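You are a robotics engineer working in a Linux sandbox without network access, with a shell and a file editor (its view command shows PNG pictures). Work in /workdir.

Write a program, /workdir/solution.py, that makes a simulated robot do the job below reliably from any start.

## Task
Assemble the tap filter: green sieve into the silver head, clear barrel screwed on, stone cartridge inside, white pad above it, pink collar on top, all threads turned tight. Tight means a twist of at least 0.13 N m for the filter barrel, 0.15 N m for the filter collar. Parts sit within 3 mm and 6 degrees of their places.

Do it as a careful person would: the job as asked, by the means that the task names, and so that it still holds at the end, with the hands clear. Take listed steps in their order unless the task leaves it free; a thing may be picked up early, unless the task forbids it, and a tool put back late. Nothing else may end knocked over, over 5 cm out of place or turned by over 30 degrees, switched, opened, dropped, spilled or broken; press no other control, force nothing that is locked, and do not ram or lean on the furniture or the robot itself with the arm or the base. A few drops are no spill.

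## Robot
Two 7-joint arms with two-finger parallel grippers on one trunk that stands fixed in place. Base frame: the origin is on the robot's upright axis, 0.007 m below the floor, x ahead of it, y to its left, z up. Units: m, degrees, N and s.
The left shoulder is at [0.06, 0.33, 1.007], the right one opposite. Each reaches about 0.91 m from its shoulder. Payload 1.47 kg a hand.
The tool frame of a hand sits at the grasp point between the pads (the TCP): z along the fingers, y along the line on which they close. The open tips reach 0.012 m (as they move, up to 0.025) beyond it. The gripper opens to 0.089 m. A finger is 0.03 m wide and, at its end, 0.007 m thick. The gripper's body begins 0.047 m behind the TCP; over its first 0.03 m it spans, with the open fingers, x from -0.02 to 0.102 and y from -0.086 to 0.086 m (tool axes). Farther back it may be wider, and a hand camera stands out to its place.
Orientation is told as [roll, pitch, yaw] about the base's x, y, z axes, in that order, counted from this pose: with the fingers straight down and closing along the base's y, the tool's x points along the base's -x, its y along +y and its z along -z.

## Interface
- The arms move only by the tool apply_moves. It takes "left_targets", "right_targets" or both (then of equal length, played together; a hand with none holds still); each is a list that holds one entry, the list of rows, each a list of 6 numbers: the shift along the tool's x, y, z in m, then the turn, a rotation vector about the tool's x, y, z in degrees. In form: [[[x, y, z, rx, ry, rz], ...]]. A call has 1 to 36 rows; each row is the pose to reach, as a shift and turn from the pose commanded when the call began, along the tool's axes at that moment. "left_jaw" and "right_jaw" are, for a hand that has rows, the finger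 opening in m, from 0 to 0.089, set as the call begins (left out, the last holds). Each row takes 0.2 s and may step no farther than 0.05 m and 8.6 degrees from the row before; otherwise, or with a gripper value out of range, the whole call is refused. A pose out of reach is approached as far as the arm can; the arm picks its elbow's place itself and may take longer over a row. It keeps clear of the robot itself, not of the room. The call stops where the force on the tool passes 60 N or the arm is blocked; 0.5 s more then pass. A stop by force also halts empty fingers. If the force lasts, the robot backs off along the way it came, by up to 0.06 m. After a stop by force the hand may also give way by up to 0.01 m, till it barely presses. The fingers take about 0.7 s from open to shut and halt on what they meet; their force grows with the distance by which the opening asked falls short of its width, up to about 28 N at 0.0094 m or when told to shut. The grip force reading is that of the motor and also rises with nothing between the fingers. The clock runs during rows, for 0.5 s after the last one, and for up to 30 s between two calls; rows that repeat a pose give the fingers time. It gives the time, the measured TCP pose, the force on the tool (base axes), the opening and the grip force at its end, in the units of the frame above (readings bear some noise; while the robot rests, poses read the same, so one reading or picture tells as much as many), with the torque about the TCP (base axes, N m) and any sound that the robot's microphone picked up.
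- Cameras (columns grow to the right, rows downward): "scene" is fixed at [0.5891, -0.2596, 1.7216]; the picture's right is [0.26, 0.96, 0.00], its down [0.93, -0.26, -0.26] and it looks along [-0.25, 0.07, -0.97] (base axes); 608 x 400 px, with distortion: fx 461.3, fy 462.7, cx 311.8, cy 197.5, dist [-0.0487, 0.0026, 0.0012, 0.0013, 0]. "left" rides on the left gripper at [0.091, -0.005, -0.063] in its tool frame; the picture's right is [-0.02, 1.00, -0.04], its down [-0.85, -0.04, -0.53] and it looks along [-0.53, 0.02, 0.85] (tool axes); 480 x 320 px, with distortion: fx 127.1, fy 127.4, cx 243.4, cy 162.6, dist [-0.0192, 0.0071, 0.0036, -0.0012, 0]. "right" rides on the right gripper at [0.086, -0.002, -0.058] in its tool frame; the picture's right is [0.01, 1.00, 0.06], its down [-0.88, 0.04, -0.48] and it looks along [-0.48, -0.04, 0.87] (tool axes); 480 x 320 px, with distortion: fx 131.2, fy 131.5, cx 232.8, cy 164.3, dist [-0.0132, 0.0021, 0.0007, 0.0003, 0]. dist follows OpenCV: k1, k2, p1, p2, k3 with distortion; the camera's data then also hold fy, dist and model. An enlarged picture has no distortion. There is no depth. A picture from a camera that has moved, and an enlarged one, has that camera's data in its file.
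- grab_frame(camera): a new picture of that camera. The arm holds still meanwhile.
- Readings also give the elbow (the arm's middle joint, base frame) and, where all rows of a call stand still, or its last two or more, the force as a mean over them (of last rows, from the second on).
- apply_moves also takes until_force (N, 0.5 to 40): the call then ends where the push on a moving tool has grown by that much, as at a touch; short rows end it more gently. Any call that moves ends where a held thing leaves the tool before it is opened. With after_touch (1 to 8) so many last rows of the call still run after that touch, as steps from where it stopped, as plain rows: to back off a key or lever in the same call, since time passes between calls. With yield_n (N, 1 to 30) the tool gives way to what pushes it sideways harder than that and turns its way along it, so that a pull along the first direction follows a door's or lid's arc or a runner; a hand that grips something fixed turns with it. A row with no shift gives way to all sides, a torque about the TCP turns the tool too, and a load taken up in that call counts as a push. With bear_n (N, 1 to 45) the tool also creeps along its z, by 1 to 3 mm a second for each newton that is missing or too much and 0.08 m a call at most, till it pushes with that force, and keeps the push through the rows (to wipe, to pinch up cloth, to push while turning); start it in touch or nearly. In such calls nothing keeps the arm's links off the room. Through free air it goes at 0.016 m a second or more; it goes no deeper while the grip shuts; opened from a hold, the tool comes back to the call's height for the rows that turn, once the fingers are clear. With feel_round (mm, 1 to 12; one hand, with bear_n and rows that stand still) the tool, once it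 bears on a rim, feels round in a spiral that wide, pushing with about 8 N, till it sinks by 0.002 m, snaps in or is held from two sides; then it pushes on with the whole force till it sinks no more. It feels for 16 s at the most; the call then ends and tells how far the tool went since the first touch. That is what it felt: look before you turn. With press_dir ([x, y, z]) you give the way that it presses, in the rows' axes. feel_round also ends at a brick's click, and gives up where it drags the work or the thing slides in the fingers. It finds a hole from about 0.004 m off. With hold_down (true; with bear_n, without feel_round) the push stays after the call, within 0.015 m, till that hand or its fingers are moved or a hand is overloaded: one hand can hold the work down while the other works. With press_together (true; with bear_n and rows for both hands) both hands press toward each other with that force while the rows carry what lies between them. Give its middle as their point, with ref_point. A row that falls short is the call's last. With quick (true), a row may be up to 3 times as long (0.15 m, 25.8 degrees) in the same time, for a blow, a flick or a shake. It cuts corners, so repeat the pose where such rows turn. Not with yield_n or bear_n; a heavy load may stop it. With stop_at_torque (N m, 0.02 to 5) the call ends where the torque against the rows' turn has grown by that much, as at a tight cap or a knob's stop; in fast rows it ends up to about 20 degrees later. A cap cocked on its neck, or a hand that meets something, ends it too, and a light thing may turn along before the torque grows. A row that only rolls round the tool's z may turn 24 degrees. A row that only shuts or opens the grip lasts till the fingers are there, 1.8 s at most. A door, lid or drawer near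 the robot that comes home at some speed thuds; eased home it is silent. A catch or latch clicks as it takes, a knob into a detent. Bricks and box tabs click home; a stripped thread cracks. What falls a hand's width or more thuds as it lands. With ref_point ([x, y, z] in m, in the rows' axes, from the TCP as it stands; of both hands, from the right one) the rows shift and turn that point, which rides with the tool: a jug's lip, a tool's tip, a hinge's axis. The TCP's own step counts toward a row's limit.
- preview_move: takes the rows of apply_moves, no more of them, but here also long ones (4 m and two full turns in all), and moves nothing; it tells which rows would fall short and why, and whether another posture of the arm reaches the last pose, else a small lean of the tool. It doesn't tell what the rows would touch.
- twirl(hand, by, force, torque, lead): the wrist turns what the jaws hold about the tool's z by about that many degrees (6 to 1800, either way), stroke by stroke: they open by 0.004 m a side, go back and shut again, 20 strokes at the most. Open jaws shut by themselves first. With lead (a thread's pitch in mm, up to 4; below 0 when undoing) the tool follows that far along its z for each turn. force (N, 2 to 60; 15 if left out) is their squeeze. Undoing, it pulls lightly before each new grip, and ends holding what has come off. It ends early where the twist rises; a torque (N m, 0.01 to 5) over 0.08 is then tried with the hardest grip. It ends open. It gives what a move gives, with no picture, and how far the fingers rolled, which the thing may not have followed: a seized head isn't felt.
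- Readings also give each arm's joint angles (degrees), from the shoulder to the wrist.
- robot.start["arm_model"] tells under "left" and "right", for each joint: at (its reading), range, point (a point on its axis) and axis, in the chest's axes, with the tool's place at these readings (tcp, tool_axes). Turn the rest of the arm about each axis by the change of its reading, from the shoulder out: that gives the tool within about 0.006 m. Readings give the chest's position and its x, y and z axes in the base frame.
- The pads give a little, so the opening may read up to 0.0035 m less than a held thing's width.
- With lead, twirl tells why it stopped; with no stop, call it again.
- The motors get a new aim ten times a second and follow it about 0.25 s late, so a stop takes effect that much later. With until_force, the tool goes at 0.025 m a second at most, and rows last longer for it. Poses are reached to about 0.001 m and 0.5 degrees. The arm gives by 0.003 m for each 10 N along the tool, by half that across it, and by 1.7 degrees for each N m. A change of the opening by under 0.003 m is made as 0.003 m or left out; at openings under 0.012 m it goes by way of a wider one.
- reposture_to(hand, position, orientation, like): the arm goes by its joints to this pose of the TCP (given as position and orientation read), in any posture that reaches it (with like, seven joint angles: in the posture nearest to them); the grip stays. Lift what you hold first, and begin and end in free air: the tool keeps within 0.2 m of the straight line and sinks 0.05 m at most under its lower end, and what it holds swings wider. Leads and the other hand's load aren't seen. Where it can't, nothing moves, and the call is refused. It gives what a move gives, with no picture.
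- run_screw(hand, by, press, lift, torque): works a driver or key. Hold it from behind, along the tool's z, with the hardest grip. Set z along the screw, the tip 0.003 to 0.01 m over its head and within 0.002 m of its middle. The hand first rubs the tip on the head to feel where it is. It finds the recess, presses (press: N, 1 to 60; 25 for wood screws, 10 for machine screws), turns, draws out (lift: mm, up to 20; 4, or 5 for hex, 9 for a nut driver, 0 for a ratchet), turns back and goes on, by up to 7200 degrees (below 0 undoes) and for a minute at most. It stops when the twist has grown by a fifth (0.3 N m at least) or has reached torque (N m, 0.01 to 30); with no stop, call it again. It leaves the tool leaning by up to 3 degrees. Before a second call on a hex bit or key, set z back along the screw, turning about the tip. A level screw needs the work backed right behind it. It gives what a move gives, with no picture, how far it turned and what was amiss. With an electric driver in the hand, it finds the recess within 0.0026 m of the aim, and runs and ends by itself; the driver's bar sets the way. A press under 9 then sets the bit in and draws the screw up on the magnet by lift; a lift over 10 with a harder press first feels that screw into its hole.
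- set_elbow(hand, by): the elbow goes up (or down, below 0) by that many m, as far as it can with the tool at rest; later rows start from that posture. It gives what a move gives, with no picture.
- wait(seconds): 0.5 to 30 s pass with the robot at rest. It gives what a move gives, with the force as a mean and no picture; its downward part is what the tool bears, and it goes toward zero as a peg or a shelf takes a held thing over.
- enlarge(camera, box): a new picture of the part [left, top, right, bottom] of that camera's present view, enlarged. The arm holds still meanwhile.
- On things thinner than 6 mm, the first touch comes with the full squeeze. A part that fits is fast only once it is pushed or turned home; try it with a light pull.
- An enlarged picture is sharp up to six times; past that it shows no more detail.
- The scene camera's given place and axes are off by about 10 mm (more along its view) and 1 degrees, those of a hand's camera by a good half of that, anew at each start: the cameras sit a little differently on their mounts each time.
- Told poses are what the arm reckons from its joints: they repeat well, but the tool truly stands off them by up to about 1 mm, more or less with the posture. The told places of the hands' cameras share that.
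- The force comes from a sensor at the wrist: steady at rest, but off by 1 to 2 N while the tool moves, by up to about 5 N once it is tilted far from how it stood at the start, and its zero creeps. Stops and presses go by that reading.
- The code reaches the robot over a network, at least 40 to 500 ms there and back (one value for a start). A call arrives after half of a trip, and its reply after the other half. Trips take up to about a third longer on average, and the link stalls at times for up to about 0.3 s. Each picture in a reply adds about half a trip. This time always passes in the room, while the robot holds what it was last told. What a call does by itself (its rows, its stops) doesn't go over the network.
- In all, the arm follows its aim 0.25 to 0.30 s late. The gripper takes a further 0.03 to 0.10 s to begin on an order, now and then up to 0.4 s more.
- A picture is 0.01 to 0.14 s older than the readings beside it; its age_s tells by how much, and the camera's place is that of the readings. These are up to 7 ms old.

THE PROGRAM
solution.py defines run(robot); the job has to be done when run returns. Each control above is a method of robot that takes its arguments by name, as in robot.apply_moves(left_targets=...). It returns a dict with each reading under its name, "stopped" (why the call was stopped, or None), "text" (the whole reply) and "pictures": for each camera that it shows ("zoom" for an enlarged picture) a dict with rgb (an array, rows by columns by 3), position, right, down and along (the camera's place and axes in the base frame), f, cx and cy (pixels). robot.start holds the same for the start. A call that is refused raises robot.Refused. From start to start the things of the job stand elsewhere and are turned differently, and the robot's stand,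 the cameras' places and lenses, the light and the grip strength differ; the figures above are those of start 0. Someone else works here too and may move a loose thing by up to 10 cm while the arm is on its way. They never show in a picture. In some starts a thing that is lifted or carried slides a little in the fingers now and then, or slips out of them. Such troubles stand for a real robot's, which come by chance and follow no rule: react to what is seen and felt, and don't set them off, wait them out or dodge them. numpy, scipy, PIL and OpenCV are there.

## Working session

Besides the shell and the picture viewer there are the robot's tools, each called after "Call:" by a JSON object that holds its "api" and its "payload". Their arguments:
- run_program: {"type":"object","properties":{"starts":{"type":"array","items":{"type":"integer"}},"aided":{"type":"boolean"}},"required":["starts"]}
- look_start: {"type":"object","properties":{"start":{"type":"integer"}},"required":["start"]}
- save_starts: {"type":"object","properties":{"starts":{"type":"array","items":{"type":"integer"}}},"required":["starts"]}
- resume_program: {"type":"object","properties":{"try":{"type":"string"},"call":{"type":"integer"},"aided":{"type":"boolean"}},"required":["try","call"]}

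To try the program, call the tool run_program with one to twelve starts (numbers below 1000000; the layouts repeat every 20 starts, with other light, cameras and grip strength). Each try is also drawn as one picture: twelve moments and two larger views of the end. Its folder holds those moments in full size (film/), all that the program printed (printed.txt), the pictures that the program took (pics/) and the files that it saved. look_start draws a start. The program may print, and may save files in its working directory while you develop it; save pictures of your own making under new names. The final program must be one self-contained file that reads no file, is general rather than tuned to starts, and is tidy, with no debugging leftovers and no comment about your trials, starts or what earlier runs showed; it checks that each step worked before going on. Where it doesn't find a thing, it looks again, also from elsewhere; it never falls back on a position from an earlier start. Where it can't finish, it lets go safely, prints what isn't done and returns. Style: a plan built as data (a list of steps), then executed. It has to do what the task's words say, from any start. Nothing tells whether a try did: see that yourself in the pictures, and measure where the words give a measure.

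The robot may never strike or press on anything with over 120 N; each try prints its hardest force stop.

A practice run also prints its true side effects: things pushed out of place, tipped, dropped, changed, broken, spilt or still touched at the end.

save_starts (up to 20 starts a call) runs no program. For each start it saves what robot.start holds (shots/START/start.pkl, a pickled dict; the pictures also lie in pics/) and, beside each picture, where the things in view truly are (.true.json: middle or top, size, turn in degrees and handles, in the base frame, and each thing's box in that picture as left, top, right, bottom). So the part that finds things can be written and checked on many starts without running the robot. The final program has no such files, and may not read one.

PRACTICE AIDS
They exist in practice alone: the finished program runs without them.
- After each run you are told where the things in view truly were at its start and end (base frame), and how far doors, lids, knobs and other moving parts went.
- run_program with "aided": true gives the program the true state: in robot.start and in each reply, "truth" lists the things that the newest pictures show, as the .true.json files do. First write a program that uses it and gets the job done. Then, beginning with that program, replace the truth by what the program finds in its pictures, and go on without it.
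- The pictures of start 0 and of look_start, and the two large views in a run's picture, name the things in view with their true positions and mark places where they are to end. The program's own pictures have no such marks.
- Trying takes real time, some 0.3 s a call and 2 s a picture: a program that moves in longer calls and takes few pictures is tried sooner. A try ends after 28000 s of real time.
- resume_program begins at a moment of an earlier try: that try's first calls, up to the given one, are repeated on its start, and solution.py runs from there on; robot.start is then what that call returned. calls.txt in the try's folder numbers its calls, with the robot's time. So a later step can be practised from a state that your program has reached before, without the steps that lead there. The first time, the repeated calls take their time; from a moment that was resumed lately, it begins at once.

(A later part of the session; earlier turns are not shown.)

```bash
cd /workdir && cat src/30_arm.py src/40_room.py
```

```text
# ---------------------------------------------------------------- the arms

OPEN = 0.089
ROWS_PER_CALL = 36
JOINT_LOW = np.array([-160, -60, -160, 32, -160, 5, -158])
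JOINT_HIGH = np.array([160, 110, 160, 172, 160, 165, 158])
UPPER_ARM = np.arange(7) == 2  # the joint that swings the elbow aside


def finger_reach(gap):
    """How far the fingertips, which swing on links, stand beyond the TCP."""
    return np.sqrt(0.055 ** 2 - (gap / 2 - 0.0095) ** 2) - 0.030


def within_limits(joints):
    return joints is not None and np.all(joints > JOINT_LOW) and np.all(joints < JOINT_HIGH)


class Kinematics:
    """Foresees the joint angles and the room that an arm takes along a path."""

    def __init__(self, model, chest):
        self.rest = np.array(model["at"])
        self.points = np.array(model["point"]) + chest
        self.axes = np.array(model["axis"]) / length(model["axis"])[:, None]
        self.tcp = np.array(model["tcp"]) + chest
        self.tool = Rotation.from_matrix(np.array(model["tool_axes"]).T).as_matrix()
        self.shoulder = self.points[1]

    def forward(self, joints):
        """The TCP, the tool's axes, and a point and the axis of each joint."""
        turns = turn(self.axes * (joints - self.rest)[:, None])
        rotation, shift = np.eye(3), np.zeros(3)
        points, axes = np.empty((7, 3)), np.empty((7, 3))
        for i in range(7):
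            points[i], axes[i] = rotation @ self.points[i] + shift, rotation @ self.axes[i]
            rotation = rotation @ turns[i]
            shift = points[i] - rotation @ self.points[i]
        return rotation @ self.tcp + shift, rotation @ self.tool, points, axes

    def solve(self, joints, pose, hold_upper_arm=False, rounds=10):
        """The nearest joint angles that reach the pose, or None."""
        goal_axes = axes_of(pose)
        for _ in range(rounds):
            tcp, tool, points, axes = self.forward(joints)
            miss = np.r_[pose[:3] - tcp, 0.3 * np.radians(turn_vector(goal_axes @ tool.T))]
            if length(miss) < 0.5 * MM:
                return joints
            jacobian = np.vstack([np.cross(axes, tcp - points).T, 0.3 * axes.T]) * ~(UPPER_ARM & hold_upper_arm)
            change = jacobian.T @ np.linalg.solve(jacobian @ jacobian.T + 1e-5 * np.eye(6), miss)
            joints = joints + np.degrees(change * min(1, 0.3 / np.abs(change).max()))
        return None

    def upright_posture(self, pose):
        """Joint angles for the pose with the elbow straight above the arm's line."""
        swing = bearing(pose[:3] - self.shoulder) * self.axes[0, 2]
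        joints = self.solve(np.array([swing, 0, 0, 110, 0, 70, 0.0]), pose, hold_upper_arm=True, rounds=100)
        return None if joints is None else (joints + 180) % 360 - 180

    def follow(self, joints, corners, upright=False):
        """Poses along the corners, each with its joint angles; none if the arm cannot follow."""
        track, pauses = [], int(upright * abs(joints[2]) / 10) + 1
        for pose in along([corners[0]] * pauses + list(corners), 0.04, 12):
            start = joints - upright * np.clip(joints, -10, 10) * UPPER_ARM
            ahead = self.solve(start, pose, upright)
            if ahead is None or np.abs(ahead - joints).max() > 35:
                return []
            if np.any(ahead < np.minimum(JOINT_LOW, joints - 1)) or np.any(ahead > np.maximum(JOINT_HIGH, joints + 1)):
                return []
            joints = ahead
            track.append((pose, joints))
        return track

    def balls(self, joints):
        """Balls (x, y, z, radius) that cover the elbow, the forearm and the wrist."""
        tcp, tool, points, axes = self.forward(joints)
        elbow, wrist = points[3], points[5]
        forearm = axes[4] * np.sign(axes[4] @ (elbow - wrist))
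        upper_arm = axes[2] * np.sign(axes[2] @ (elbow - self.shoulder))
        centres = [self.shoulder + 0.22 * upper_arm, elbow + 0.04 * axes[3], elbow - 0.04 * axes[3],
                   wrist + 0.27 * forearm, wrist + 0.18 * forearm, wrist + 0.09 * forearm,
                   wrist + 0.04 * axes[5], wrist - 0.04 * axes[5],
                   tcp - 0.27 * tool[:, 2], tcp - 0.21 * tool[:, 2]]
        return np.c_[centres, [0.06, 0.06, 0.06, 0.06, 0.055, 0.07, 0.055, 0.055, 0.05, 0.045]]


@dataclass
class Load:
    """A thing in the fingers. Places and directions are in the tool's frame."""
    shape: Shape
    scale: float
    tilt: float            # of the hand, when it holds the thing upright
    foot: np.ndarray
    axis: np.ndarray
    seen_foot: np.ndarray  # where the camera's slanting view puts the foot

    def pose(self, foot, yaw):
        """The hand's pose that has the thing upright with its foot there."""
        return placing(self.foot, foot, yaw, self.tilt)

    def balls(self):
        radius, height = self.shape.width / 2 * self.scale * MM, self.shape.height * self.scale * MM
        centres = box_around(5 * MM * UP, radius - 5 * MM, height - 10 * MM)
        return np.c_[self.foot + centres @ axes_of(make_pose(UP, 0, self.tilt)), np.full(len(centres), 7 * MM)]


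class Arm:
    """One arm with its gripper and its camera."""

    def __init__(self, robot, side, readings):
        self.robot, self.side, self.readings = robot, side, readings
        self.model = Kinematics(robot.start["arm_model"][side], np.array(readings["chest position"]))
        self.lens = robot.start["pictures"][side]
        self.mount = self.axes.T @ (np.array(self.lens["position"]) - self.position)
        self.mount_axes = self.axes.T @ np.column_stack([self.lens[k] for k in ("right", "down", "along")])
        self.camera_error, self.calibrated = np.zeros(6), False
        self.load, self.partner, self.jaw_middle = None, None, 0.0
        self.dropped = None  # the shape and the place of what has slipped out
        self.aim = pose_of(self.position, self.axes, self.easy_yaw(self.position))

    def reading(self, name):
        return np.array(self.readings[f"{self.side}_{name}"], float)

    @property
    def position(self):
        return self.reading("position")

    @property
    def axes(self):
        return Rotation.from_euler("xyz", self.reading("orientation"), degrees=True).as_matrix() @ FINGERS_DOWN

    @property
    def joints(self):
        return self.reading("joint angles")

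    @property
    def gap(self):
        return float(self.reading("finger_gap"))

    @property
    def load_foot(self):
        return self.position + self.axes @ self.load.foot

    def easy_yaw(self, position):
        """The yaw at which the wrist is in the middle of its travel."""
        return bearing(position[:2] - self.model.shoulder[:2]) + 180

    def unwound(self, position):
        """A pose there with the wrist turned part of the way toward the middle of its travel."""
        wrist_axis = self.model.forward(self.joints)[3][6]
        return make_pose(position, self.aim[5] - 0.4 * self.joints[6] * wrist_axis[2])

    def yaws(self, position, step=15):
        """The yaws that the wrist allows there, the nearest to its present one first."""
        return sorted(self.easy_yaw(position) + np.arange(-135, 136, step), key=lambda yaw: abs(yaw - self.aim[5]))

    def hand_balls(self, gap):
        """Balls (x, y, z, radius) in the tool's frame that cover the gripper and its camera."""
        tip, half = finger_reach(gap), gap / 2
        balls = [(x, side * (half + 0.004), z, 0.006) for side in (-1, 1)
                 for x in (-0.01, 0, 0.01) for z in (tip - 0.005, tip - 0.018)]
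        for side in (-1, 1):
            balls += [(0, side * (half + 0.004), -0.008, 0.014), (0, side * (half + 0.008), -0.027, 0.014),
                      (0, side * (0.028 + 0.4 * gap), -0.043, 0.013), (0, side * (0.046 + 0.3 * gap), -0.06, 0.014),
                      (0, side * 0.028, -0.072, 0.03), (0, side * 0.025, -0.1, 0.032)]
        camera = self.mount + [0.008, 0, -0.012]
        balls += [(0, 0, -0.072, 0.03), (0, 0, -0.135, 0.045), (0, 0, -0.165, 0.045), (0, 0.045, -0.16, 0.015),
                  (-0.04, 0, -0.092, 0.021), (-0.04, 0, -0.11, 0.021), (*camera, 0.023),
                  (0.072, 0, -0.1, 0.014), (0.05, 0, -0.125, 0.014)]
        return np.array(balls)

    def call(self, control, **arguments):
        try:
            return getattr(self.robot, control)(**arguments)
        except self.robot.Refused as refusal:
            raise Setback(f"{control} was refused: {refusal}") from refusal

    def take_aim_from_readings(self):
        self.aim = pose_of(self.position, self.axes, self.aim[5])

    def take_in(self, reply, pose):
        """Notes the reply to a move toward this pose. Returns why the robot stopped early, or None."""
        self.readings.update(reply)
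        self.aim = pose
        if reply["stopped"]:
            self.take_aim_from_readings()
            if self.load and "left the tool" in reply["stopped"]:
                shape = self.load.shape
                self.dropped, self.load = (shape, self.load_foot), None
                raise Setback(f"the {shape.name} slipped out of the fingers")
        return reply["stopped"]

    def play(self, poses, jaw=None, **options):
        """Runs through the poses. Returns why the robot stopped early, or None."""
        if jaw is not None:
            options[f"{self.side}_jaw"] = float(np.clip(jaw, 0, OPEN))
        for first in range(0, len(poses), ROWS_PER_CALL):
            batch, axes = np.array(poses[first:first + ROWS_PER_CALL]), axes_of(self.aim)
            rows = np.c_[(batch[:, :3] - self.aim[:3]) @ axes, turn_vector(axes.T @ axes_of(batch))]
            reply = self.call("apply_moves", **{f"{self.side}_targets": [rows.round(6).tolist()]}, **options)
            if self.take_in(reply, batch[-1]):
                if "stop_at_torque" in options:
                    self.partner.take_aim_from_readings()
                return reply["stopped"]
        return None

    def move(self, *corners, step=0.03, jaw=None):
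        """Goes through free air by way of these poses."""
        goal = corners[-1]
        stopped = self.play(along([self.aim, *corners], step), jaw)
        if not stopped and length(self.position - goal[:3]) > 2 * MM:
            stopped = self.play([goal] * 3)
        if not stopped and length(self.position - goal[:3]) > 2 * MM:
            self.take_aim_from_readings()
            if length(self.position - goal[:3]) < 0.02:
                stopped = self.play([goal] * 3)
        if stopped or length(self.position - goal[:3]) > 5 * MM:
            self.take_aim_from_readings()
            raise Setback(stopped or f"the {self.side} hand fell short of its pose")

    def feel(self, goal, slow=0.0):
        """Goes to the pose, creeping over the last stretch, and stops at a touch. Returns whether it touched."""
        start, way = self.aim, goal - self.aim
        near = goal - way * min(1, slow / length(way[:3]))
        touched = self.play(np.vstack([between(start, near, 4 * MM), between(near, goal, MM)]), until_force=3.0)
        if touched:
            self.aim = start + way * ((self.position - start[:3]) @ way[:3]) / length(way[:3]) ** 2
        return bool(touched)

    def line_up(self, place):
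        """Brings the load down to this place, truly upright, making up for what the arm misses on the way."""
        misses = []
        for height in (0.009, 0.007, 0.005, 0.003):
            self.move(self.load.pose(place + height * UP, self.aim[5]), step=0.015)
            misses.append(np.r_[self.load_foot - place - height * UP, lean_of(self.axes @ self.load.axis)])
        miss = np.mean(misses, axis=0)
        pose = self.load.pose(place, self.aim[5])
        self.move(shifted(pose - miss, (axes_of(pose) - axes_of(pose - miss)) @ self.load.foot))
        note("lined up", miss[:5] / [MM, MM, MM, 1, 1], (self.position + self.axes @ self.load.foot - place) / MM, lean_of(self.axes @ self.load.axis)[:2])

    def set_jaw(self, opening):
        self.play([self.aim] * 3, jaw=opening)

    def squeeze(self, width):
        """Grips a rigid thing of this width."""
        self.set_jaw(width - 0.011)
        if abs(self.gap - width) > 4.5 * MM:
            raise Setback(f"the {self.side} fingers closed to {self.gap / MM:.0f} mm instead of {width / MM:.0f} mm")

    def pinch(self, width):
        """Takes a soft thing of this width so lightly that it hardly buckles."""
        for opening in (width + 7 * MM, width + 2.5 * MM, width - 1.5 * MM):
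            self.set_jaw(opening)

    def reposture(self, pose, joints=None):
        """Goes to the pose by the joints, to these angles or to the upright posture."""
        joints = self.model.upright_posture(pose) if joints is None else joints
        if joints is None:
            raise Setback(f"a pose is out of the {self.side} arm's reach")
        orientation = Rotation.from_matrix(axes_of(pose) @ FINGERS_DOWN).as_euler("xyz", degrees=True)
        reply = self.call("reposture_to", hand=self.side, position=pose[:3].tolist(),
                          orientation=orientation.tolist(), like=joints.tolist())
        if self.take_in(reply, pose):
            raise Setback(reply["stopped"])

    def walk(self, *corners):
        """Raises the elbow, which wanders in plain moves, and keeps it upright on the way through these poses."""
        track = self.model.follow(self.joints, [self.aim, *corners], upright=True)
        if not track:
            raise Setback(f"the {self.side} arm cannot follow its way")
        note("walk", self.side, len(track), self.joints.round())
        for pose, joints in track:
            self.reposture(pose, joints)
        note("walked", self.joints.round(), (self.position - self.aim[:3]) / MM)

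    def picture(self):
        return Picture(self, self.call("grab_frame", camera=self.side)["pictures"][self.side])

    def close_up(self, points):
        """An enlarged picture that frames these points."""
        right, down, ahead = (self.axes @ self.mount_axes).T
        frame = Picture(self, {**self.lens, "position": self.position + self.axes @ self.mount,
                               "right": right, "down": down, "along": ahead})
        size = np.array(frame.rgb.shape[1::-1])
        pixels = np.clip(frame.project(points), 0, size)
        span = pixels.max(axis=0) - pixels.min(axis=0)
        span = size * np.clip((span / size).max(), 1 / 6, 1)
        corner = np.clip((pixels.max(axis=0) + pixels.min(axis=0) - span) / 2, 0, size - span)
        box = np.r_[corner, corner + span].round().astype(int).tolist()
        return Picture(self, self.call("enlarge", camera=self.side, box=box)["pictures"]["zoom"])


# ---------------------------------------------------------------- keeping clear of things

SILL_DEPTH, SILL_HEIGHT, SILL_THICKNESS = 0.062, 0.27, 0.04
BARE_WIDTH, FLAT_CLUTTER = 0.52, 0.016  # farther from the wall than that, things of this height may lie unseen
ARM_MARGIN, TRAVEL_MARGIN, WORK_MARGIN = 0.012, 0.015, 0.006


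class Room:
    """The counter's corner and what stands there.

    The room's own coordinates run from where the side wall meets the front edge:
    into the counter, away from the wall, and up.
    """

    def __init__(self, corner, heading):
        self.corner, self.heading = corner, heading
        self.posts = {}
        self.seen_depth, self.cooker = 0.38, None
        self.doubt = 0.025  # how wrong all these places may be
        self.leeway = 0.0   # how much nearer than usual the hands may come to things that stand loose

    def local(self, points):
        return (points - self.corner) @ turn(self.heading * UP)

    def world(self, points):
        return np.asarray(points) @ turn(self.heading * UP).T + self.corner

    def mark(self, name, foot, radius, height):
        """Notes an upright cylinder that the hands have to keep clear of."""
        self.posts[name] = np.array([foot[0], foot[1], radius, height])
        self.seen_depth = max(self.seen_depth, self.local(foot)[0] + 0.05)

    def foot(self, name):
        return np.r_[self.posts[name][:2], self.corner[2]]

    def clearance(self, balls, ignore=()):
        """The distance from each ball to the wall, the sill, the posts, and the unseen rear."""
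        depth, offset, height = np.moveaxis(self.local(balls[..., :3]), -1, 0)
        sill = np.hypot(np.maximum(offset - SILL_DEPTH, 0),
                        np.maximum(np.abs(height - SILL_HEIGHT) - SILL_THICKNESS / 2, 0))
        rear = self.seen_depth - depth
        if self.cooker is not None:
            behind, beside = depth - self.cooker[0], offset - self.cooker[1]
            rear = np.maximum(rear, np.minimum(np.hypot(behind, beside) - COOKER_REACH, COOKER_REACH - beside))
        distance = np.min([offset, sill, rear], axis=0)
        for name, (x, y, radius, top) in self.posts.items():
            if name not in ignore:
                aside, above = np.hypot(balls[..., 0] - x, balls[..., 1] - y) - radius, height - top
                distance = np.minimum(distance, np.hypot(np.maximum(aside, 0), np.maximum(above, 0)) + self.leeway)
        return distance - balls[..., 3] - self.doubt

    def hand_clearance(self, arm, poses, gap, ignore=()):
        """For each pose, the least distance from the hand and its load to anything."""
        poses = np.atleast_2d(poses)
        shape = arm.hand_balls(gap)
        behind_fingers = shape[:, 2] < -0.05
        if arm.load:
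            shape = np.vstack([shape, arm.load.balls()])
        centres = poses[:, None, :3] + shape[:, :3] @ axes_of(poses).transpose(0, 2, 1)
        balls = np.dstack([centres, np.broadcast_to(shape[:, 3], centres.shape[:2])])
        body = balls[:, np.flatnonzero(behind_fingers)]
        _, offset, height = np.moveaxis(self.local(body[..., :3]), -1, 0)
        over_counter = (height - body[..., 3] - FLAT_CLUTTER * (offset > BARE_WIDTH)).min(axis=1)
        return np.minimum(self.clearance(balls, ignore).min(axis=1), over_counter)

    def arm_follows(self, arm, joints, corners, upright=False, stray=90):
        """Whether the arm, from these joint angles, can take the hand along the corners and stay clear of things."""
        track = np.array([joints] + [ahead for _, ahead in arm.model.follow(joints, corners, upright)])
        if len(track) == 1 or np.abs(track[:, UPPER_ARM]).max() > stray:
            return False
        room = self.clearance(np.array([arm.model.balls(angles) for angles in track])).min(axis=1)
        return room.min() >= min(ARM_MARGIN, room[0] - 2 * MM)

    def allows(self, arm, path, gap, ignore=()):
        """Whether hand and arm have room along this path, if the elbow is upright at its start."""
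        if self.hand_clearance(arm, along([path[0], *path], 0.01), gap, ignore).min() < WORK_MARGIN:
            return False
        joints = arm.model.upright_posture(path[0])
        return (within_limits(joints) and self.clearance(arm.model.balls(joints)).min() > ARM_MARGIN
                and self.arm_follows(arm, joints, path))

    def way_back(self, arm, distance):
        """The poses, straight back along the fingers and up to that far, for which the arm has reach and room."""
        least = min(WORK_MARGIN, self.hand_clearance(arm, arm.aim, arm.gap)[0] - 2 * MM)

        def is_free(pose):
            return self.hand_clearance(arm, pose, arm.gap)[0] > least and self.arm_follows(arm, arm.joints, [arm.aim, pose])
        return list(itertools.takewhile(is_free, between(arm.aim, backed(arm.aim, distance), 0.01)))

    def is_open(self, arm, corners):
        """Whether the arm can go straight through these poses from where it stands."""
        return (self.hand_clearance(arm, along([arm.aim, *corners], 0.01), arm.gap).min() > WORK_MARGIN
                and self.arm_follows(arm, arm.joints, [arm.aim, *corners]))

    def route(self, arm, path, gap):
        """The corners of a short way to the path's start that is free with the elbow upright, or None."""
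        start, goal = arm.aim, path[0]
        ends = self.hand_clearance(arm, [start, goal], gap) - 2 * MM
        for widening, corners in itertools.product((0.1, 0.0), self.ways(start, goal)):
            poses = along([start, *corners], 0.01)
            from_ends = np.stack([length(poses[:, :3] - end[:3]) for end in (start, goal)], axis=1)
            margins = np.minimum(TRAVEL_MARGIN, (ends + widening * from_ends).min(axis=1))
            if (np.all(self.hand_clearance(arm, poses, gap) >= margins)
                    and self.arm_follows(arm, arm.joints, [start, *corners, *path], upright=True)):
                return corners
        return None

    def ways(self, start, goal):
        """Ways from start to goal, shortest first: up, across (by way of a stop, or not) and down."""
        def at(pose, height):
            return shifted(pose, max(height - pose[2], 0) * UP)

        stops = [None, start[:3] + 0.06 * level(self.heading + 90)]
        stops += [self.world([depth, offset, 0]) for depth in (-0.04, 0.08, 0.2) for offset in (0.2, 0.35, 0.5)]
        ways = [[goal]]
        for height, stop in itertools.product(self.corner[2] + np.array([0.07, 0.1, 0.13, 0.17, 0.22, 0.3]), stops):
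            leave, arrive = at(start, height), at(goal, height)
            if stop is None:
                ways += [[leave, arrive, goal], [arrive, goal], [leave, goal]]
            else:
                ways += [[leave, np.r_[stop[:2], height, turned[3:]], arrive, goal] for turned in (start, goal)]
        ways = [[b for a, b in zip([start] + way, way) if np.abs(b - a).max() > 1e-9] or [goal] for way in ways]
        return sorted(ways, key=lambda way: length(np.diff([start] + way, axis=0)[:, :3]).sum() + 0.01 * len(way))

    def on_counter(self, feet):
        depth, offset, _ = self.local(feet).T
        return (depth > -0.01) & (depth < 0.6) & (offset > -0.01) & (offset < 0.85)

    def crampedness(self, spots, ignore=()):
        """By how much each spot lacks a comfortable distance from things, the counter's edge and the wall."""
        depth, offset, _ = self.local(spots).T
        room = self.clearance(np.c_[spots, np.zeros(len(spots))], ignore)
        return np.maximum([0.07 - room, 0.08 - depth, (0.2 - offset) / 2], 0).sum(axis=0)

    def free_spots(self, near, reach, ignore=()):
        """Spots in the counter's front part with nothing within reach; the roomy ones near that place come first."""
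        spots = self.world(list(itertools.product(np.arange(0.05, 0.28, 0.015), np.arange(0.13, BARE_WIDTH, 0.02), [0])))
        spots = spots[self.clearance(np.c_[spots, np.full(len(spots), reach)], ignore) > 0]
        return spots[np.argsort(length(spots - near) + 10 * self.crampedness(spots, ignore))]
```

```bash
cd /workdir && sed -n 1,400p src/50_job.py
```

```text
# ---------------------------------------------------------------- the job

USUAL_COUNTER_HEIGHT, USUAL_SCALE = 0.75, 0.97  # first guesses; both are measured
OVERVIEWS = (([0.42, -0.12, 1.09], 200, 45), ([0.42, -0.12, 1.12], 170, 40),  # place, yaw and tilt
             ([0.45, 0.0, 1.12], 180, 30), ([0.4, -0.14, 1.12], 150, 35))
LOOKOUT_HEIGHT = 0.34
OVERHEAD_VIEW = 0.06  # how far the fingers stand beyond a thing when the camera is over it
SPARE_GAP = 0.02
LEAST_SPACING = 0.033  # between the middles of two parts
TILTS = (0, 10, -10, 20, -20, 30, -30, 40, -40, 45, 50, 55, 60, 64)
HOLDER_TILT, HOLDER_YAWS = -60, (275, 265, 285, 250, 295, 235)
HOLD_HEIGHTS_AND_LEANS = ((0.025, 25), (0.035, 25), (0.045, 25), (0.05, 15), (0.07, 20), (0.1, 0), (0.125, 0), (0.15, 0))
RIGHTING_TILTS = ((-28, 62), (58, -32), (-14, 62), (40, -32), (0, 62))  # the hand's, before and after it stands a thing up
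FIRM_TWIST = 0.3
PITCH, BEARING = 2 * MM, 2.5 * MM
LEAST_STROKE = 10

# The hand's yaw, counted from its easiest, and where the part's top lies in the tool's frame.
CALIBRATION_VIEWS = ((0, (0.02, 0, 0.2)), (0, (0.03, 0.08, 0.07)), (115, (0.02, 0, 0.065)), (60, (0.08, 0, 0.075)),
                     (0, (0, 0, 0.065)), (0, (0.03, -0.08, 0.07)), (-60, (0.07, 0, 0.065)), (-115, (0.02, 0, 0.065)),
                     (-90, (0.02, 0, 0.2)))


@dataclass(frozen=True)
class Hold:
    """Where both hands hold the filter. It leans away from the left hand, whose camera then clears the counter."""
    foot: np.ndarray
    yaw: float  # of the left hand
    lean: float

    @property
    def stroke(self):
        """The right hand's yaws at the start and at the end of a stroke."""
        return self.yaw - 90, self.yaw - 160

    def leaning(self, pose):
        return swung(pose, self.foot, self.lean * level(self.yaw + 90))


class Job:
    def __init__(self, robot):
        readings = dict(robot.start)
        self.left, self.right = Arm(robot, "left", readings), Arm(robot, "right", readings)
        self.left.partner, self.right.partner = self.right, self.left
        self.room = self.overview = None
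        self.scale = USUAL_SCALE
        self.built = [HEAD]
        self.yaw_bias = 0

    @property
    def stack(self):
        """The shape of what has been put together so far."""
        return stacked(self.built)

    def size(self, usual):
        return usual * self.scale * MM

    def gap_for(self, shape):
        return self.size(shape.width) + SPARE_GAP

    def mark(self, shape, foot):
        self.room.mark(shape.name, foot, self.size(shape.width) / 2, self.size(shape.height))

    # ---- getting about

    def try_reach(self, arm, paths, gap, ignore=()):
        """Takes the hand to the start of the first path that it can get to and follow. Returns that path, or None."""
        room = self.room
        if arm is self.left and self.right.load:
            room = copy.deepcopy(room)
            room.mark(self.right.load.shape.name, self.right.load_foot, 0.03, 0.5)
        for path in itertools.islice((path for path in paths if room.allows(arm, path, gap, ignore)), 12):
            corners = room.route(arm, path, gap)
            if corners:
                jaw = None if arm.load else gap
                if room.arm_follows(arm, arm.joints, [arm.aim, *corners, *path], stray=35):
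                    arm.move(*corners, jaw=jaw)
                else:
                    arm.set_jaw(jaw)
                    arm.walk(*corners)
                return path
        return None

    def reach(self, arm, paths, gap, ignore=()):
        path = self.try_reach(arm, paths, gap, ignore)
        if path is None:
            raise Setback(f"the {arm.side} hand finds no free way")
        return path

    def rest(self, arm):
        """Puts the hand up beside the trunk, out of the other's way."""
        angles = (45, 30) if arm is self.left else self.room.heading + np.array([15, 30, 45, 60])
        places = [np.r_[arm.model.shoulder[:2], self.room.corner[2] + LOOKOUT_HEIGHT] + out * level(angle)
                  for angle in angles for out in (0.3, 0.36, 0.42)]
        if length(arm.position - places).min() > 0.01:
            self.reach(arm, ([make_pose(place, arm.easy_yaw(place))] for place in places), 0.04)

    # ---- looking

    def find_room(self):
        """Brings both arms into their working posture and finds the counter's edge and the wall."""
        x, y, _ = self.right.position
        self.left.move(self.left.unwound([0.38, 0.28, 1.08]))
        self.right.move(self.right.unwound([x, np.clip(-0.14, y, y + 0.16), 1.09]), jaw=0.02)
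        self.left.reposture(make_pose([0.36, 0.42, 1.08], 240))
        self.right.reposture(make_pose([0.28, -0.13, 1.08], 260))
        for place, yaw, tilt in OVERVIEWS:
            self.right.reposture(make_pose(place, yaw, tilt))
            self.overview = self.right.picture()
            corner = self.overview.counter_corner(USUAL_COUNTER_HEIGHT, np.arange(-35.0, 55.0))
            if corner:
                self.room = Room(*corner)
                return self.rest(self.left)
        raise Setback("the counter's edge and the wall are not in sight")

    def things_about(self):
        """The shapes of the filter and of the loose parts, but for what a hand holds."""
        held = [arm.load.shape.name for arm in (self.left, self.right) if arm.load]
        shapes = [self.stack if part is self.built[-1] else part for part in PARTS if part not in self.built[:-1]]
        return [shape for shape in shapes if shape.name not in held]

    def recognise(self, pictures, shapes, allowed):
        """The feet of those shapes that the pictures show, by name; no two in one place."""
        feet = {}
        for shape in shapes:
            def possible(places):
                return np.all([allowed(shape, places)] + [length(places - foot) > LEAST_SPACING for foot in feet.values()], axis=0)
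            scale = 1.0 if shape in (TIMER, JUG) else self.scale
            sighting = best_of(picture.find(shape, self.room.corner[2], scale, possible) for picture in pictures)
            if sighting:
                feet[shape.name] = sighting.fit[:3]
        return feet

    def pictures_from(self, offset):
        """Pictures of the counter, piece by piece, from high above and this far from the wall."""
        room, pictures = self.room, []
        for row, height in ((0.11, 0.03), (0.36, 0.09)):
            lookouts = ([make_pose(room.world([depth, offset, LOOKOUT_HEIGHT]), room.heading + 180,
                                   min(45, 15 + np.degrees(np.arctan2(row - depth, 0.44))) - less)]
                        for depth in (0.0, 0.06, 0.12, -0.06, 0.18) for less in (0, 15))
            if self.try_reach(self.right, lookouts, 0.02):
                pictures += [self.right.close_up(box_around(room.world([row, column, 0]), 0.16, height))
                             for column in (0.16, 0.36, 0.56)]
        return pictures

    def survey(self):
        """Finds the parts and what stands near them, from up to three places."""
        room, pictures, shapes = self.room, [], self.things_about()
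        for offset in (0.34, 0.2, 0.5):
            pictures += self.pictures_from(offset)
            feet = self.recognise(pictures, [TIMER, *shapes, JUG], lambda _, places: room.on_counter(places))
            if len(feet) == len(shapes) + 2:
                break
        if TIMER.name in feet:
            room.mark(TIMER.name, feet[TIMER.name], TIMER.width / 2 * MM, TIMER.height * MM)
        if JUG.name in feet:
            self.mark_jug(feet[JUG.name], pictures)
        for shape in shapes:
            if shape.name in feet:
                self.mark(shape, feet[shape.name])
        missing = [shape.name for shape in shapes if shape.name not in feet]
        if missing:
            raise Setback("not found standing on the counter: " + ", ".join(missing))

    def mark_jug(self, foot, pictures):
        """Marks the jug, with a handle and a spout wherever they may be."""
        self.room.mark(JUG.name, foot, JUG.width / 2 * MM, JUG.height * MM)
        angles = np.arange(0, 360, 5)
        handles = foot + JUG_HANDLE[:, :1] * level(angles)[:, None] + JUG_HANDLE[:, 1:] * UP
        bars = np.max([picture.light_bars(handles) for picture in pictures], axis=0)
        for (angle, bar), (ear, out) in itertools.product(zip(angles, bars), JUG_EARS):
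            self.room.posts.pop(f"{ear} {angle}", None)
            if bar >= bars.max() - 0.025:
                self.room.posts[f"{ear} {angle}"] = np.r_[(foot + out * level(angle))[:2], 0.013, JUG.height * MM]

    def glance(self, arm, shape):
        """Looks whether the thing and its neighbours are still where they were, and notes where they are now."""
        room = self.room
        picture = arm.close_up(box_around(room.foot(shape.name), 0.13, 0.03))

        def near_its_place(thing, places):
            not_at_others = [length(places - room.foot(other.name)) > LEAST_SPACING
                             for other in self.things_about() if other.name != thing.name]
            return np.all([length(places - room.foot(thing.name)) < 0.11,
                           length(places - room.foot(shape.name)) < 0.13, *not_at_others], axis=0)
        feet = self.recognise([picture], self.things_about(), near_its_place)
        for other in self.things_about():
            if other.name in feet:
                self.mark(other, feet[other.name])
        if shape.name not in feet:
            self.mark(shape, self.sight(arm, shape, room.foot(shape.name)).fit[:3])

    def sight(self, arm, shape, foot, doubt=0.012, axis=UP):
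        """A close look at a thing that should have its foot about there; the fingers may hide some of it."""
        picture = arm.close_up(box_around(foot, self.size(shape.width) / 2 + doubt, self.size(shape.height), axis))
        outline = outline_of(shape, 0.6 * shape.least_match)
        sighting = picture.find(outline, foot[2], self.scale, lambda places: length(places - foot) < doubt, axis)
        if sighting is None:
            raise Setback(f"the {shape.name} is not to be seen where it should be")
        return sighting

    def feel_height(self, spots, lowest, highest, ignore=()):
        """Lowers the shut fingers onto the first spot that they can reach. Returns the height of the touch, or None."""
        arm, tips = self.right, finger_reach(0)
        paths = ([make_pose(spot + (height + tips) * UP, yaw) for height in (highest + 0.012, lowest)]
                 for spot in spots for yaw in arm.yaws(spot)[:6])
        above, below = self.reach(arm, paths, 0.0, ignore)
        touched = arm.feel(below, slow=highest - lowest)
        height = arm.position[2] - tips
        arm.move(above)
        return height if touched else None

    def feel_counter(self):
        spots = self.room.free_spots(self.room.world([0.1, 0.3, 0]), 0.02)
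        height = self.feel_height(spots, -0.03, 0.025)
        if height is None:
            raise Setback("the fingers felt no counter")
        self.room.corner[2] = height

    def calibrate(self, side):
        """Looks at one part from several poses to learn the camera's error and the parts' size."""
        arm = getattr(self, side)

        def views(shape):
            top = self.room.foot(shape.name) + self.size(shape.height) * UP
            poses = [placing(place, top, arm.easy_yaw(top) + yaw) for yaw, place in CALIBRATION_VIEWS]
            return [pose for pose in poses if self.room.allows(arm, [pose], 0.07)]
        shape = max(self.things_about(), key=lambda thing: len(views(thing)))
        sightings = []
        note("calibrating on", shape.name)
        for pose in views(shape):
            if self.try_reach(arm, [[pose]], 0.07):
                sightings.append(self.sight(arm, shape, self.room.foot(shape.name), 0.025 if sightings else 0.04))
                arm.camera_error, self.scale, foot = solve_camera(sightings, self.room.corner[2])
                self.mark(shape, foot)
        if len(sightings) < 4:
            raise Setback(f"too few views for the {side} camera")
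        arm.calibrated = True

    def redraw_room(self):
        """Finds the wall and the things again, now that the camera and the counter's height are known."""
        room = self.room
        found = self.overview.counter_corner(room.corner[2], room.heading + np.arange(-2, 2.5, 0.5))
        if found and length(found[0] - room.corner) < 0.05:
            room.corner, room.heading = found
        places = np.array(list(itertools.product(np.arange(0.45, 0.8, 0.005), np.arange(0.1, 0.4, 0.005), [0])))
        bodies = self.overview.light_bodies(room.world(places), COOKER_BASE)
        room.cooker = places[bodies.argmax()] if bodies.max() > 0.33 else None
        room.doubt = 0.01
        self.survey()
        room.doubt = 0.0

    # ---- picking up and putting down

    def grasps(self, arm, shape, tilts):
        """Paths on which the open fingers come down round the thing, the roomiest and easiest first."""
        foot = self.room.foot(shape.name)
        easy, gap = arm.easy_yaw(foot) + self.yaw_bias, self.gap_for(shape)
        for tilt in tilts:
            sine, cosine = np.sin(np.radians(abs(tilt))), np.cos(np.radians(tilt))
            lowest = np.array([-0.012 * np.sign(tilt), 0, finger_reach(self.size(shape.width))])
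            tips = foot + (self.size(shape.grip) + 0.003 * sine) * UP
            beyond = np.sign(tilt) * max(abs(tilt) - 40, 0) * MM / 4
            poses = np.array([placing(lowest, tips - beyond * level(yaw), yaw, tilt) for yaw in arm.yaws(foot, 5)])
            sight_lines = np.c_[poses[:, :3] + axes_of(poses) @ arm.mount / 2, np.full(len(poses), 0.012)]
            hand_room = self.room.hand_clearance(arm, poses, gap, [shape.name])
            room = np.minimum(hand_room, self.room.clearance(sight_lines, [shape.name])).clip(max=0.025)
            effort = (np.abs(poses[:, 5] - easy) + 0.3 * np.abs(poses[:, 5] - arm.aim[5])) / 10 - room / MM
            for index in np.argsort(effort):
                if hand_room[index] > WORK_MARGIN:
                    yield [backed(poses[index], min(0.055 / cosine, 0.08)), poses[index]]

    def pick(self, arm, shape, tilts):
        """Picks the thing up. Returns False if this hand cannot get at it."""
        room, gap = self.room, self.gap_for(shape)
        for _ in range(4):
            foot = room.foot(shape.name)
            path = self.try_reach(arm, self.grasps(arm, shape, tilts), gap, [shape.name])
            if path is None:
                return False
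            self.glance(arm, shape)
            moved = room.foot(shape.name) - foot
            if length(moved) < 0.004 and room.hand_clearance(arm, path, gap, [shape.name]).min() > WORK_MARGIN / 2:
                self.close_on(arm, shape, *(shifted(pose, moved) for pose in path))
                return True
        raise Setback(f"the {shape.name} does not stay in its place")

    def close_on(self, arm, shape, above, grasp):
        """Looks at the thing from overhead if there is room, comes down round it, grips it and lifts it a little."""
        foot = self.room.foot(shape.name)
        tilt = round(grasp[3:5] @ level(grasp[5] + 90)[:2])
        overhead = shifted(above, OVERHEAD_VIEW * level(above[5]))
        if tilt == 0 and self.room.is_open(arm, [overhead, above]):
            arm.move(overhead)
            foot = self.sight(arm, shape, foot, 0.008).fit[:3]
            note("overhead", (foot - self.room.foot(shape.name)) @ arm.axes / MM)
        shift = foot - self.room.foot(shape.name) - arm.jaw_middle * arm.axes[:, 1]
        arm.move(shifted(above, shift))
        if arm.feel(shifted(grasp, shift)) and arm.position[2] > grasp[2] + 2 * MM:
            raise Setback(f"the fingers met something beside the {shape.name}")
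        fit = self.sight(arm, shape, foot, 0.008).fit if tilt >= 0 else np.r_[foot, self.scale]
        note("pre", (fit[:3] - foot) @ arm.axes / MM, fit[3] / self.scale)
        (arm.pinch if shape is PAD else arm.squeeze)(self.size(shape.width))
        arm.load = Load(shape, fit[3], tilt, *np.array([foot - arm.position, UP, fit[:3] - arm.position]) @ arm.axes)
        arm.load.foot[1] = arm.jaw_middle
        del self.room.posts[shape.name]
        arm.move(shifted(above, shift) if tilt else backed(arm.aim, 0.02), step=0.01)

    def set_down(self, arm, spots):
        """Stands the load on the first of these spots that the hand can reach."""
        load = arm.load

        def path(spot, yaw):
            down = load.pose(spot - 2 * MM * UP, yaw)
            return [shifted(down, 0.02 * UP), down, backed(down, 0.06)]
        paths = (path(spot, yaw) for spot in spots for yaw in arm.yaws(spot))
        _, down, away = self.reach(arm, paths, self.gap_for(load.shape))
        arm.feel(down, slow=0.008)
        self.mark(load.shape, down[:3] + axes_of(down) @ load.foot)
        self.let_go(arm, SPARE_GAP)
        arm.move(away)

    def let_go(self, arm, spare=0.012):
        arm.load = None
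        arm.set_jaw(arm.gap + spare)

    def handy_spots(self, shape, near):
        """Free spots where the right hand can take the thing from straight above."""
        for spot in self.room.free_spots(near, 0.045):
            yaw = self.right.easy_yaw(spot)
            path = [make_pose(spot + 0.12 * UP - 0.015 * level(yaw), yaw), make_pose(spot + 0.025 * UP, yaw)]
            if self.room.allows(self.right, path, self.gap_for(shape) + 0.01):
                yield spot

    def lift(self, shape):
        """Picks the thing up with whichever hand can, and returns that hand."""
        for leeway, arm in itertools.product((0.0, 0.003, 0.007), (self.right, self.left)):
            self.room.leeway = leeway
            if not any(self.room.allows(arm, path, self.gap_for(shape), [shape.name])
                       for path in self.grasps(arm, shape, TILTS)):
                continue
            self.rest(arm.partner)
            if not arm.calibrated:
                self.calibrate(arm.side)
            if self.pick(arm, shape, TILTS):
                self.room.leeway = 0.0
                return arm
        raise Setback(f"neither hand can get at the {shape.name}")

    def take(self, part):
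        """Ends with the part in the right hand, gripped from straight above."""
        for _ in range(3):
            arm = self.lift(part)
            if arm is self.right and arm.load.tilt == 0:
                return
            self.set_down(arm, self.handy_spots(part, arm.position))
            self.rest(self.left)
        raise Setback(f"the {part.name} cannot be taken from above")

    def check_load(self):
        """Looks whether the right hand's load still sits as it was gripped, and notes how it has settled."""
        arm, load = self.right, self.right.load
        foot, axis = arm.position + arm.axes @ load.seen_foot, arm.axes @ load.axis
        sighting = self.sight(arm, load.shape, foot, 0.008, axis)
        start = fits_at([sighting.foot(load.scale)], load.scale, axis)[0]
        fit, _ = sighting.picture.refine(load.shape.rings, start, (0, 1, 2, 4, 5), (2.0, 0.6))
        along_pads, between_pads, _ = (sighting.fit[:3] - foot) @ arm.axes
        note("load", load.shape.name, "lean", fit[4:], "told", start[4:], "3d", (fit[:3] - foot) @ arm.axes / MM, "upright", np.r_[along_pads, between_pads] / MM, sighting.fit[3] / load.scale)
        most_lean, most_shift = (3.5, 2.5 * MM) if load.shape.threaded else (8, 3.5 * MM)
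        if length(fit[4:] - start[4:]) > most_lean or abs(along_pads) > most_shift:
            raise Setback(f"the {load.shape.name} has slid in the fingers")
        load.foot[1] = arm.jaw_middle = load.seen_foot[1] + between_pads
        if load.shape.threaded:
            load.foot[2] += np.clip(foot[2] - fit[2], 0, 2 * max(along_pads, 0))

    # ---- building

    def stroke(self, spot):
        """The longest run of falling yaws through which the right hand can turn over this spot."""
        yaws = self.right.easy_yaw(spot) + np.arange(128, -129, -8)
        poses = [make_pose(spot + 0.065 * UP, yaw) for yaw in yaws]
        free = self.room.hand_clearance(self.right, poses, 0.07, [HEAD.name]) > TRAVEL_MARGIN
        runs = [[yaw for yaw, _ in run] for good, run in itertools.groupby(zip(yaws, free), lambda pair: pair[1]) if good]
        return max(runs, key=len, default=[])

    def holder_path(self, hold):
        """The path on which the left fingers come round the head, well below the barrel."""
        corner = [-0.015, 0, finger_reach(self.size(HEAD.width))]
        pose = hold.leaning(placing(corner, hold.foot + 0.004 * UP + 0.011 * level(hold.yaw), hold.yaw, HOLDER_TILT))
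        return [backed(pose, 0.09), pose]

    def holds(self, spot):
        """The ways in which both hands can hold the filter over this spot, the lowest first."""
        for (height, lean), yaw in itertools.product(HOLD_HEIGHTS_AND_LEANS, HOLDER_YAWS):
            hold = Hold(spot + height * UP, yaw, lean)
            turning = [hold.leaning(make_pose(hold.foot + 0.08 * UP, end)) for end in hold.stroke]
            if (self.room.allows(self.left, self.holder_path(hold), 0.075, [HEAD.name])
                    and self.room.allows(self.right, turning, 0.06, [HEAD.name])):
                yield hold
```

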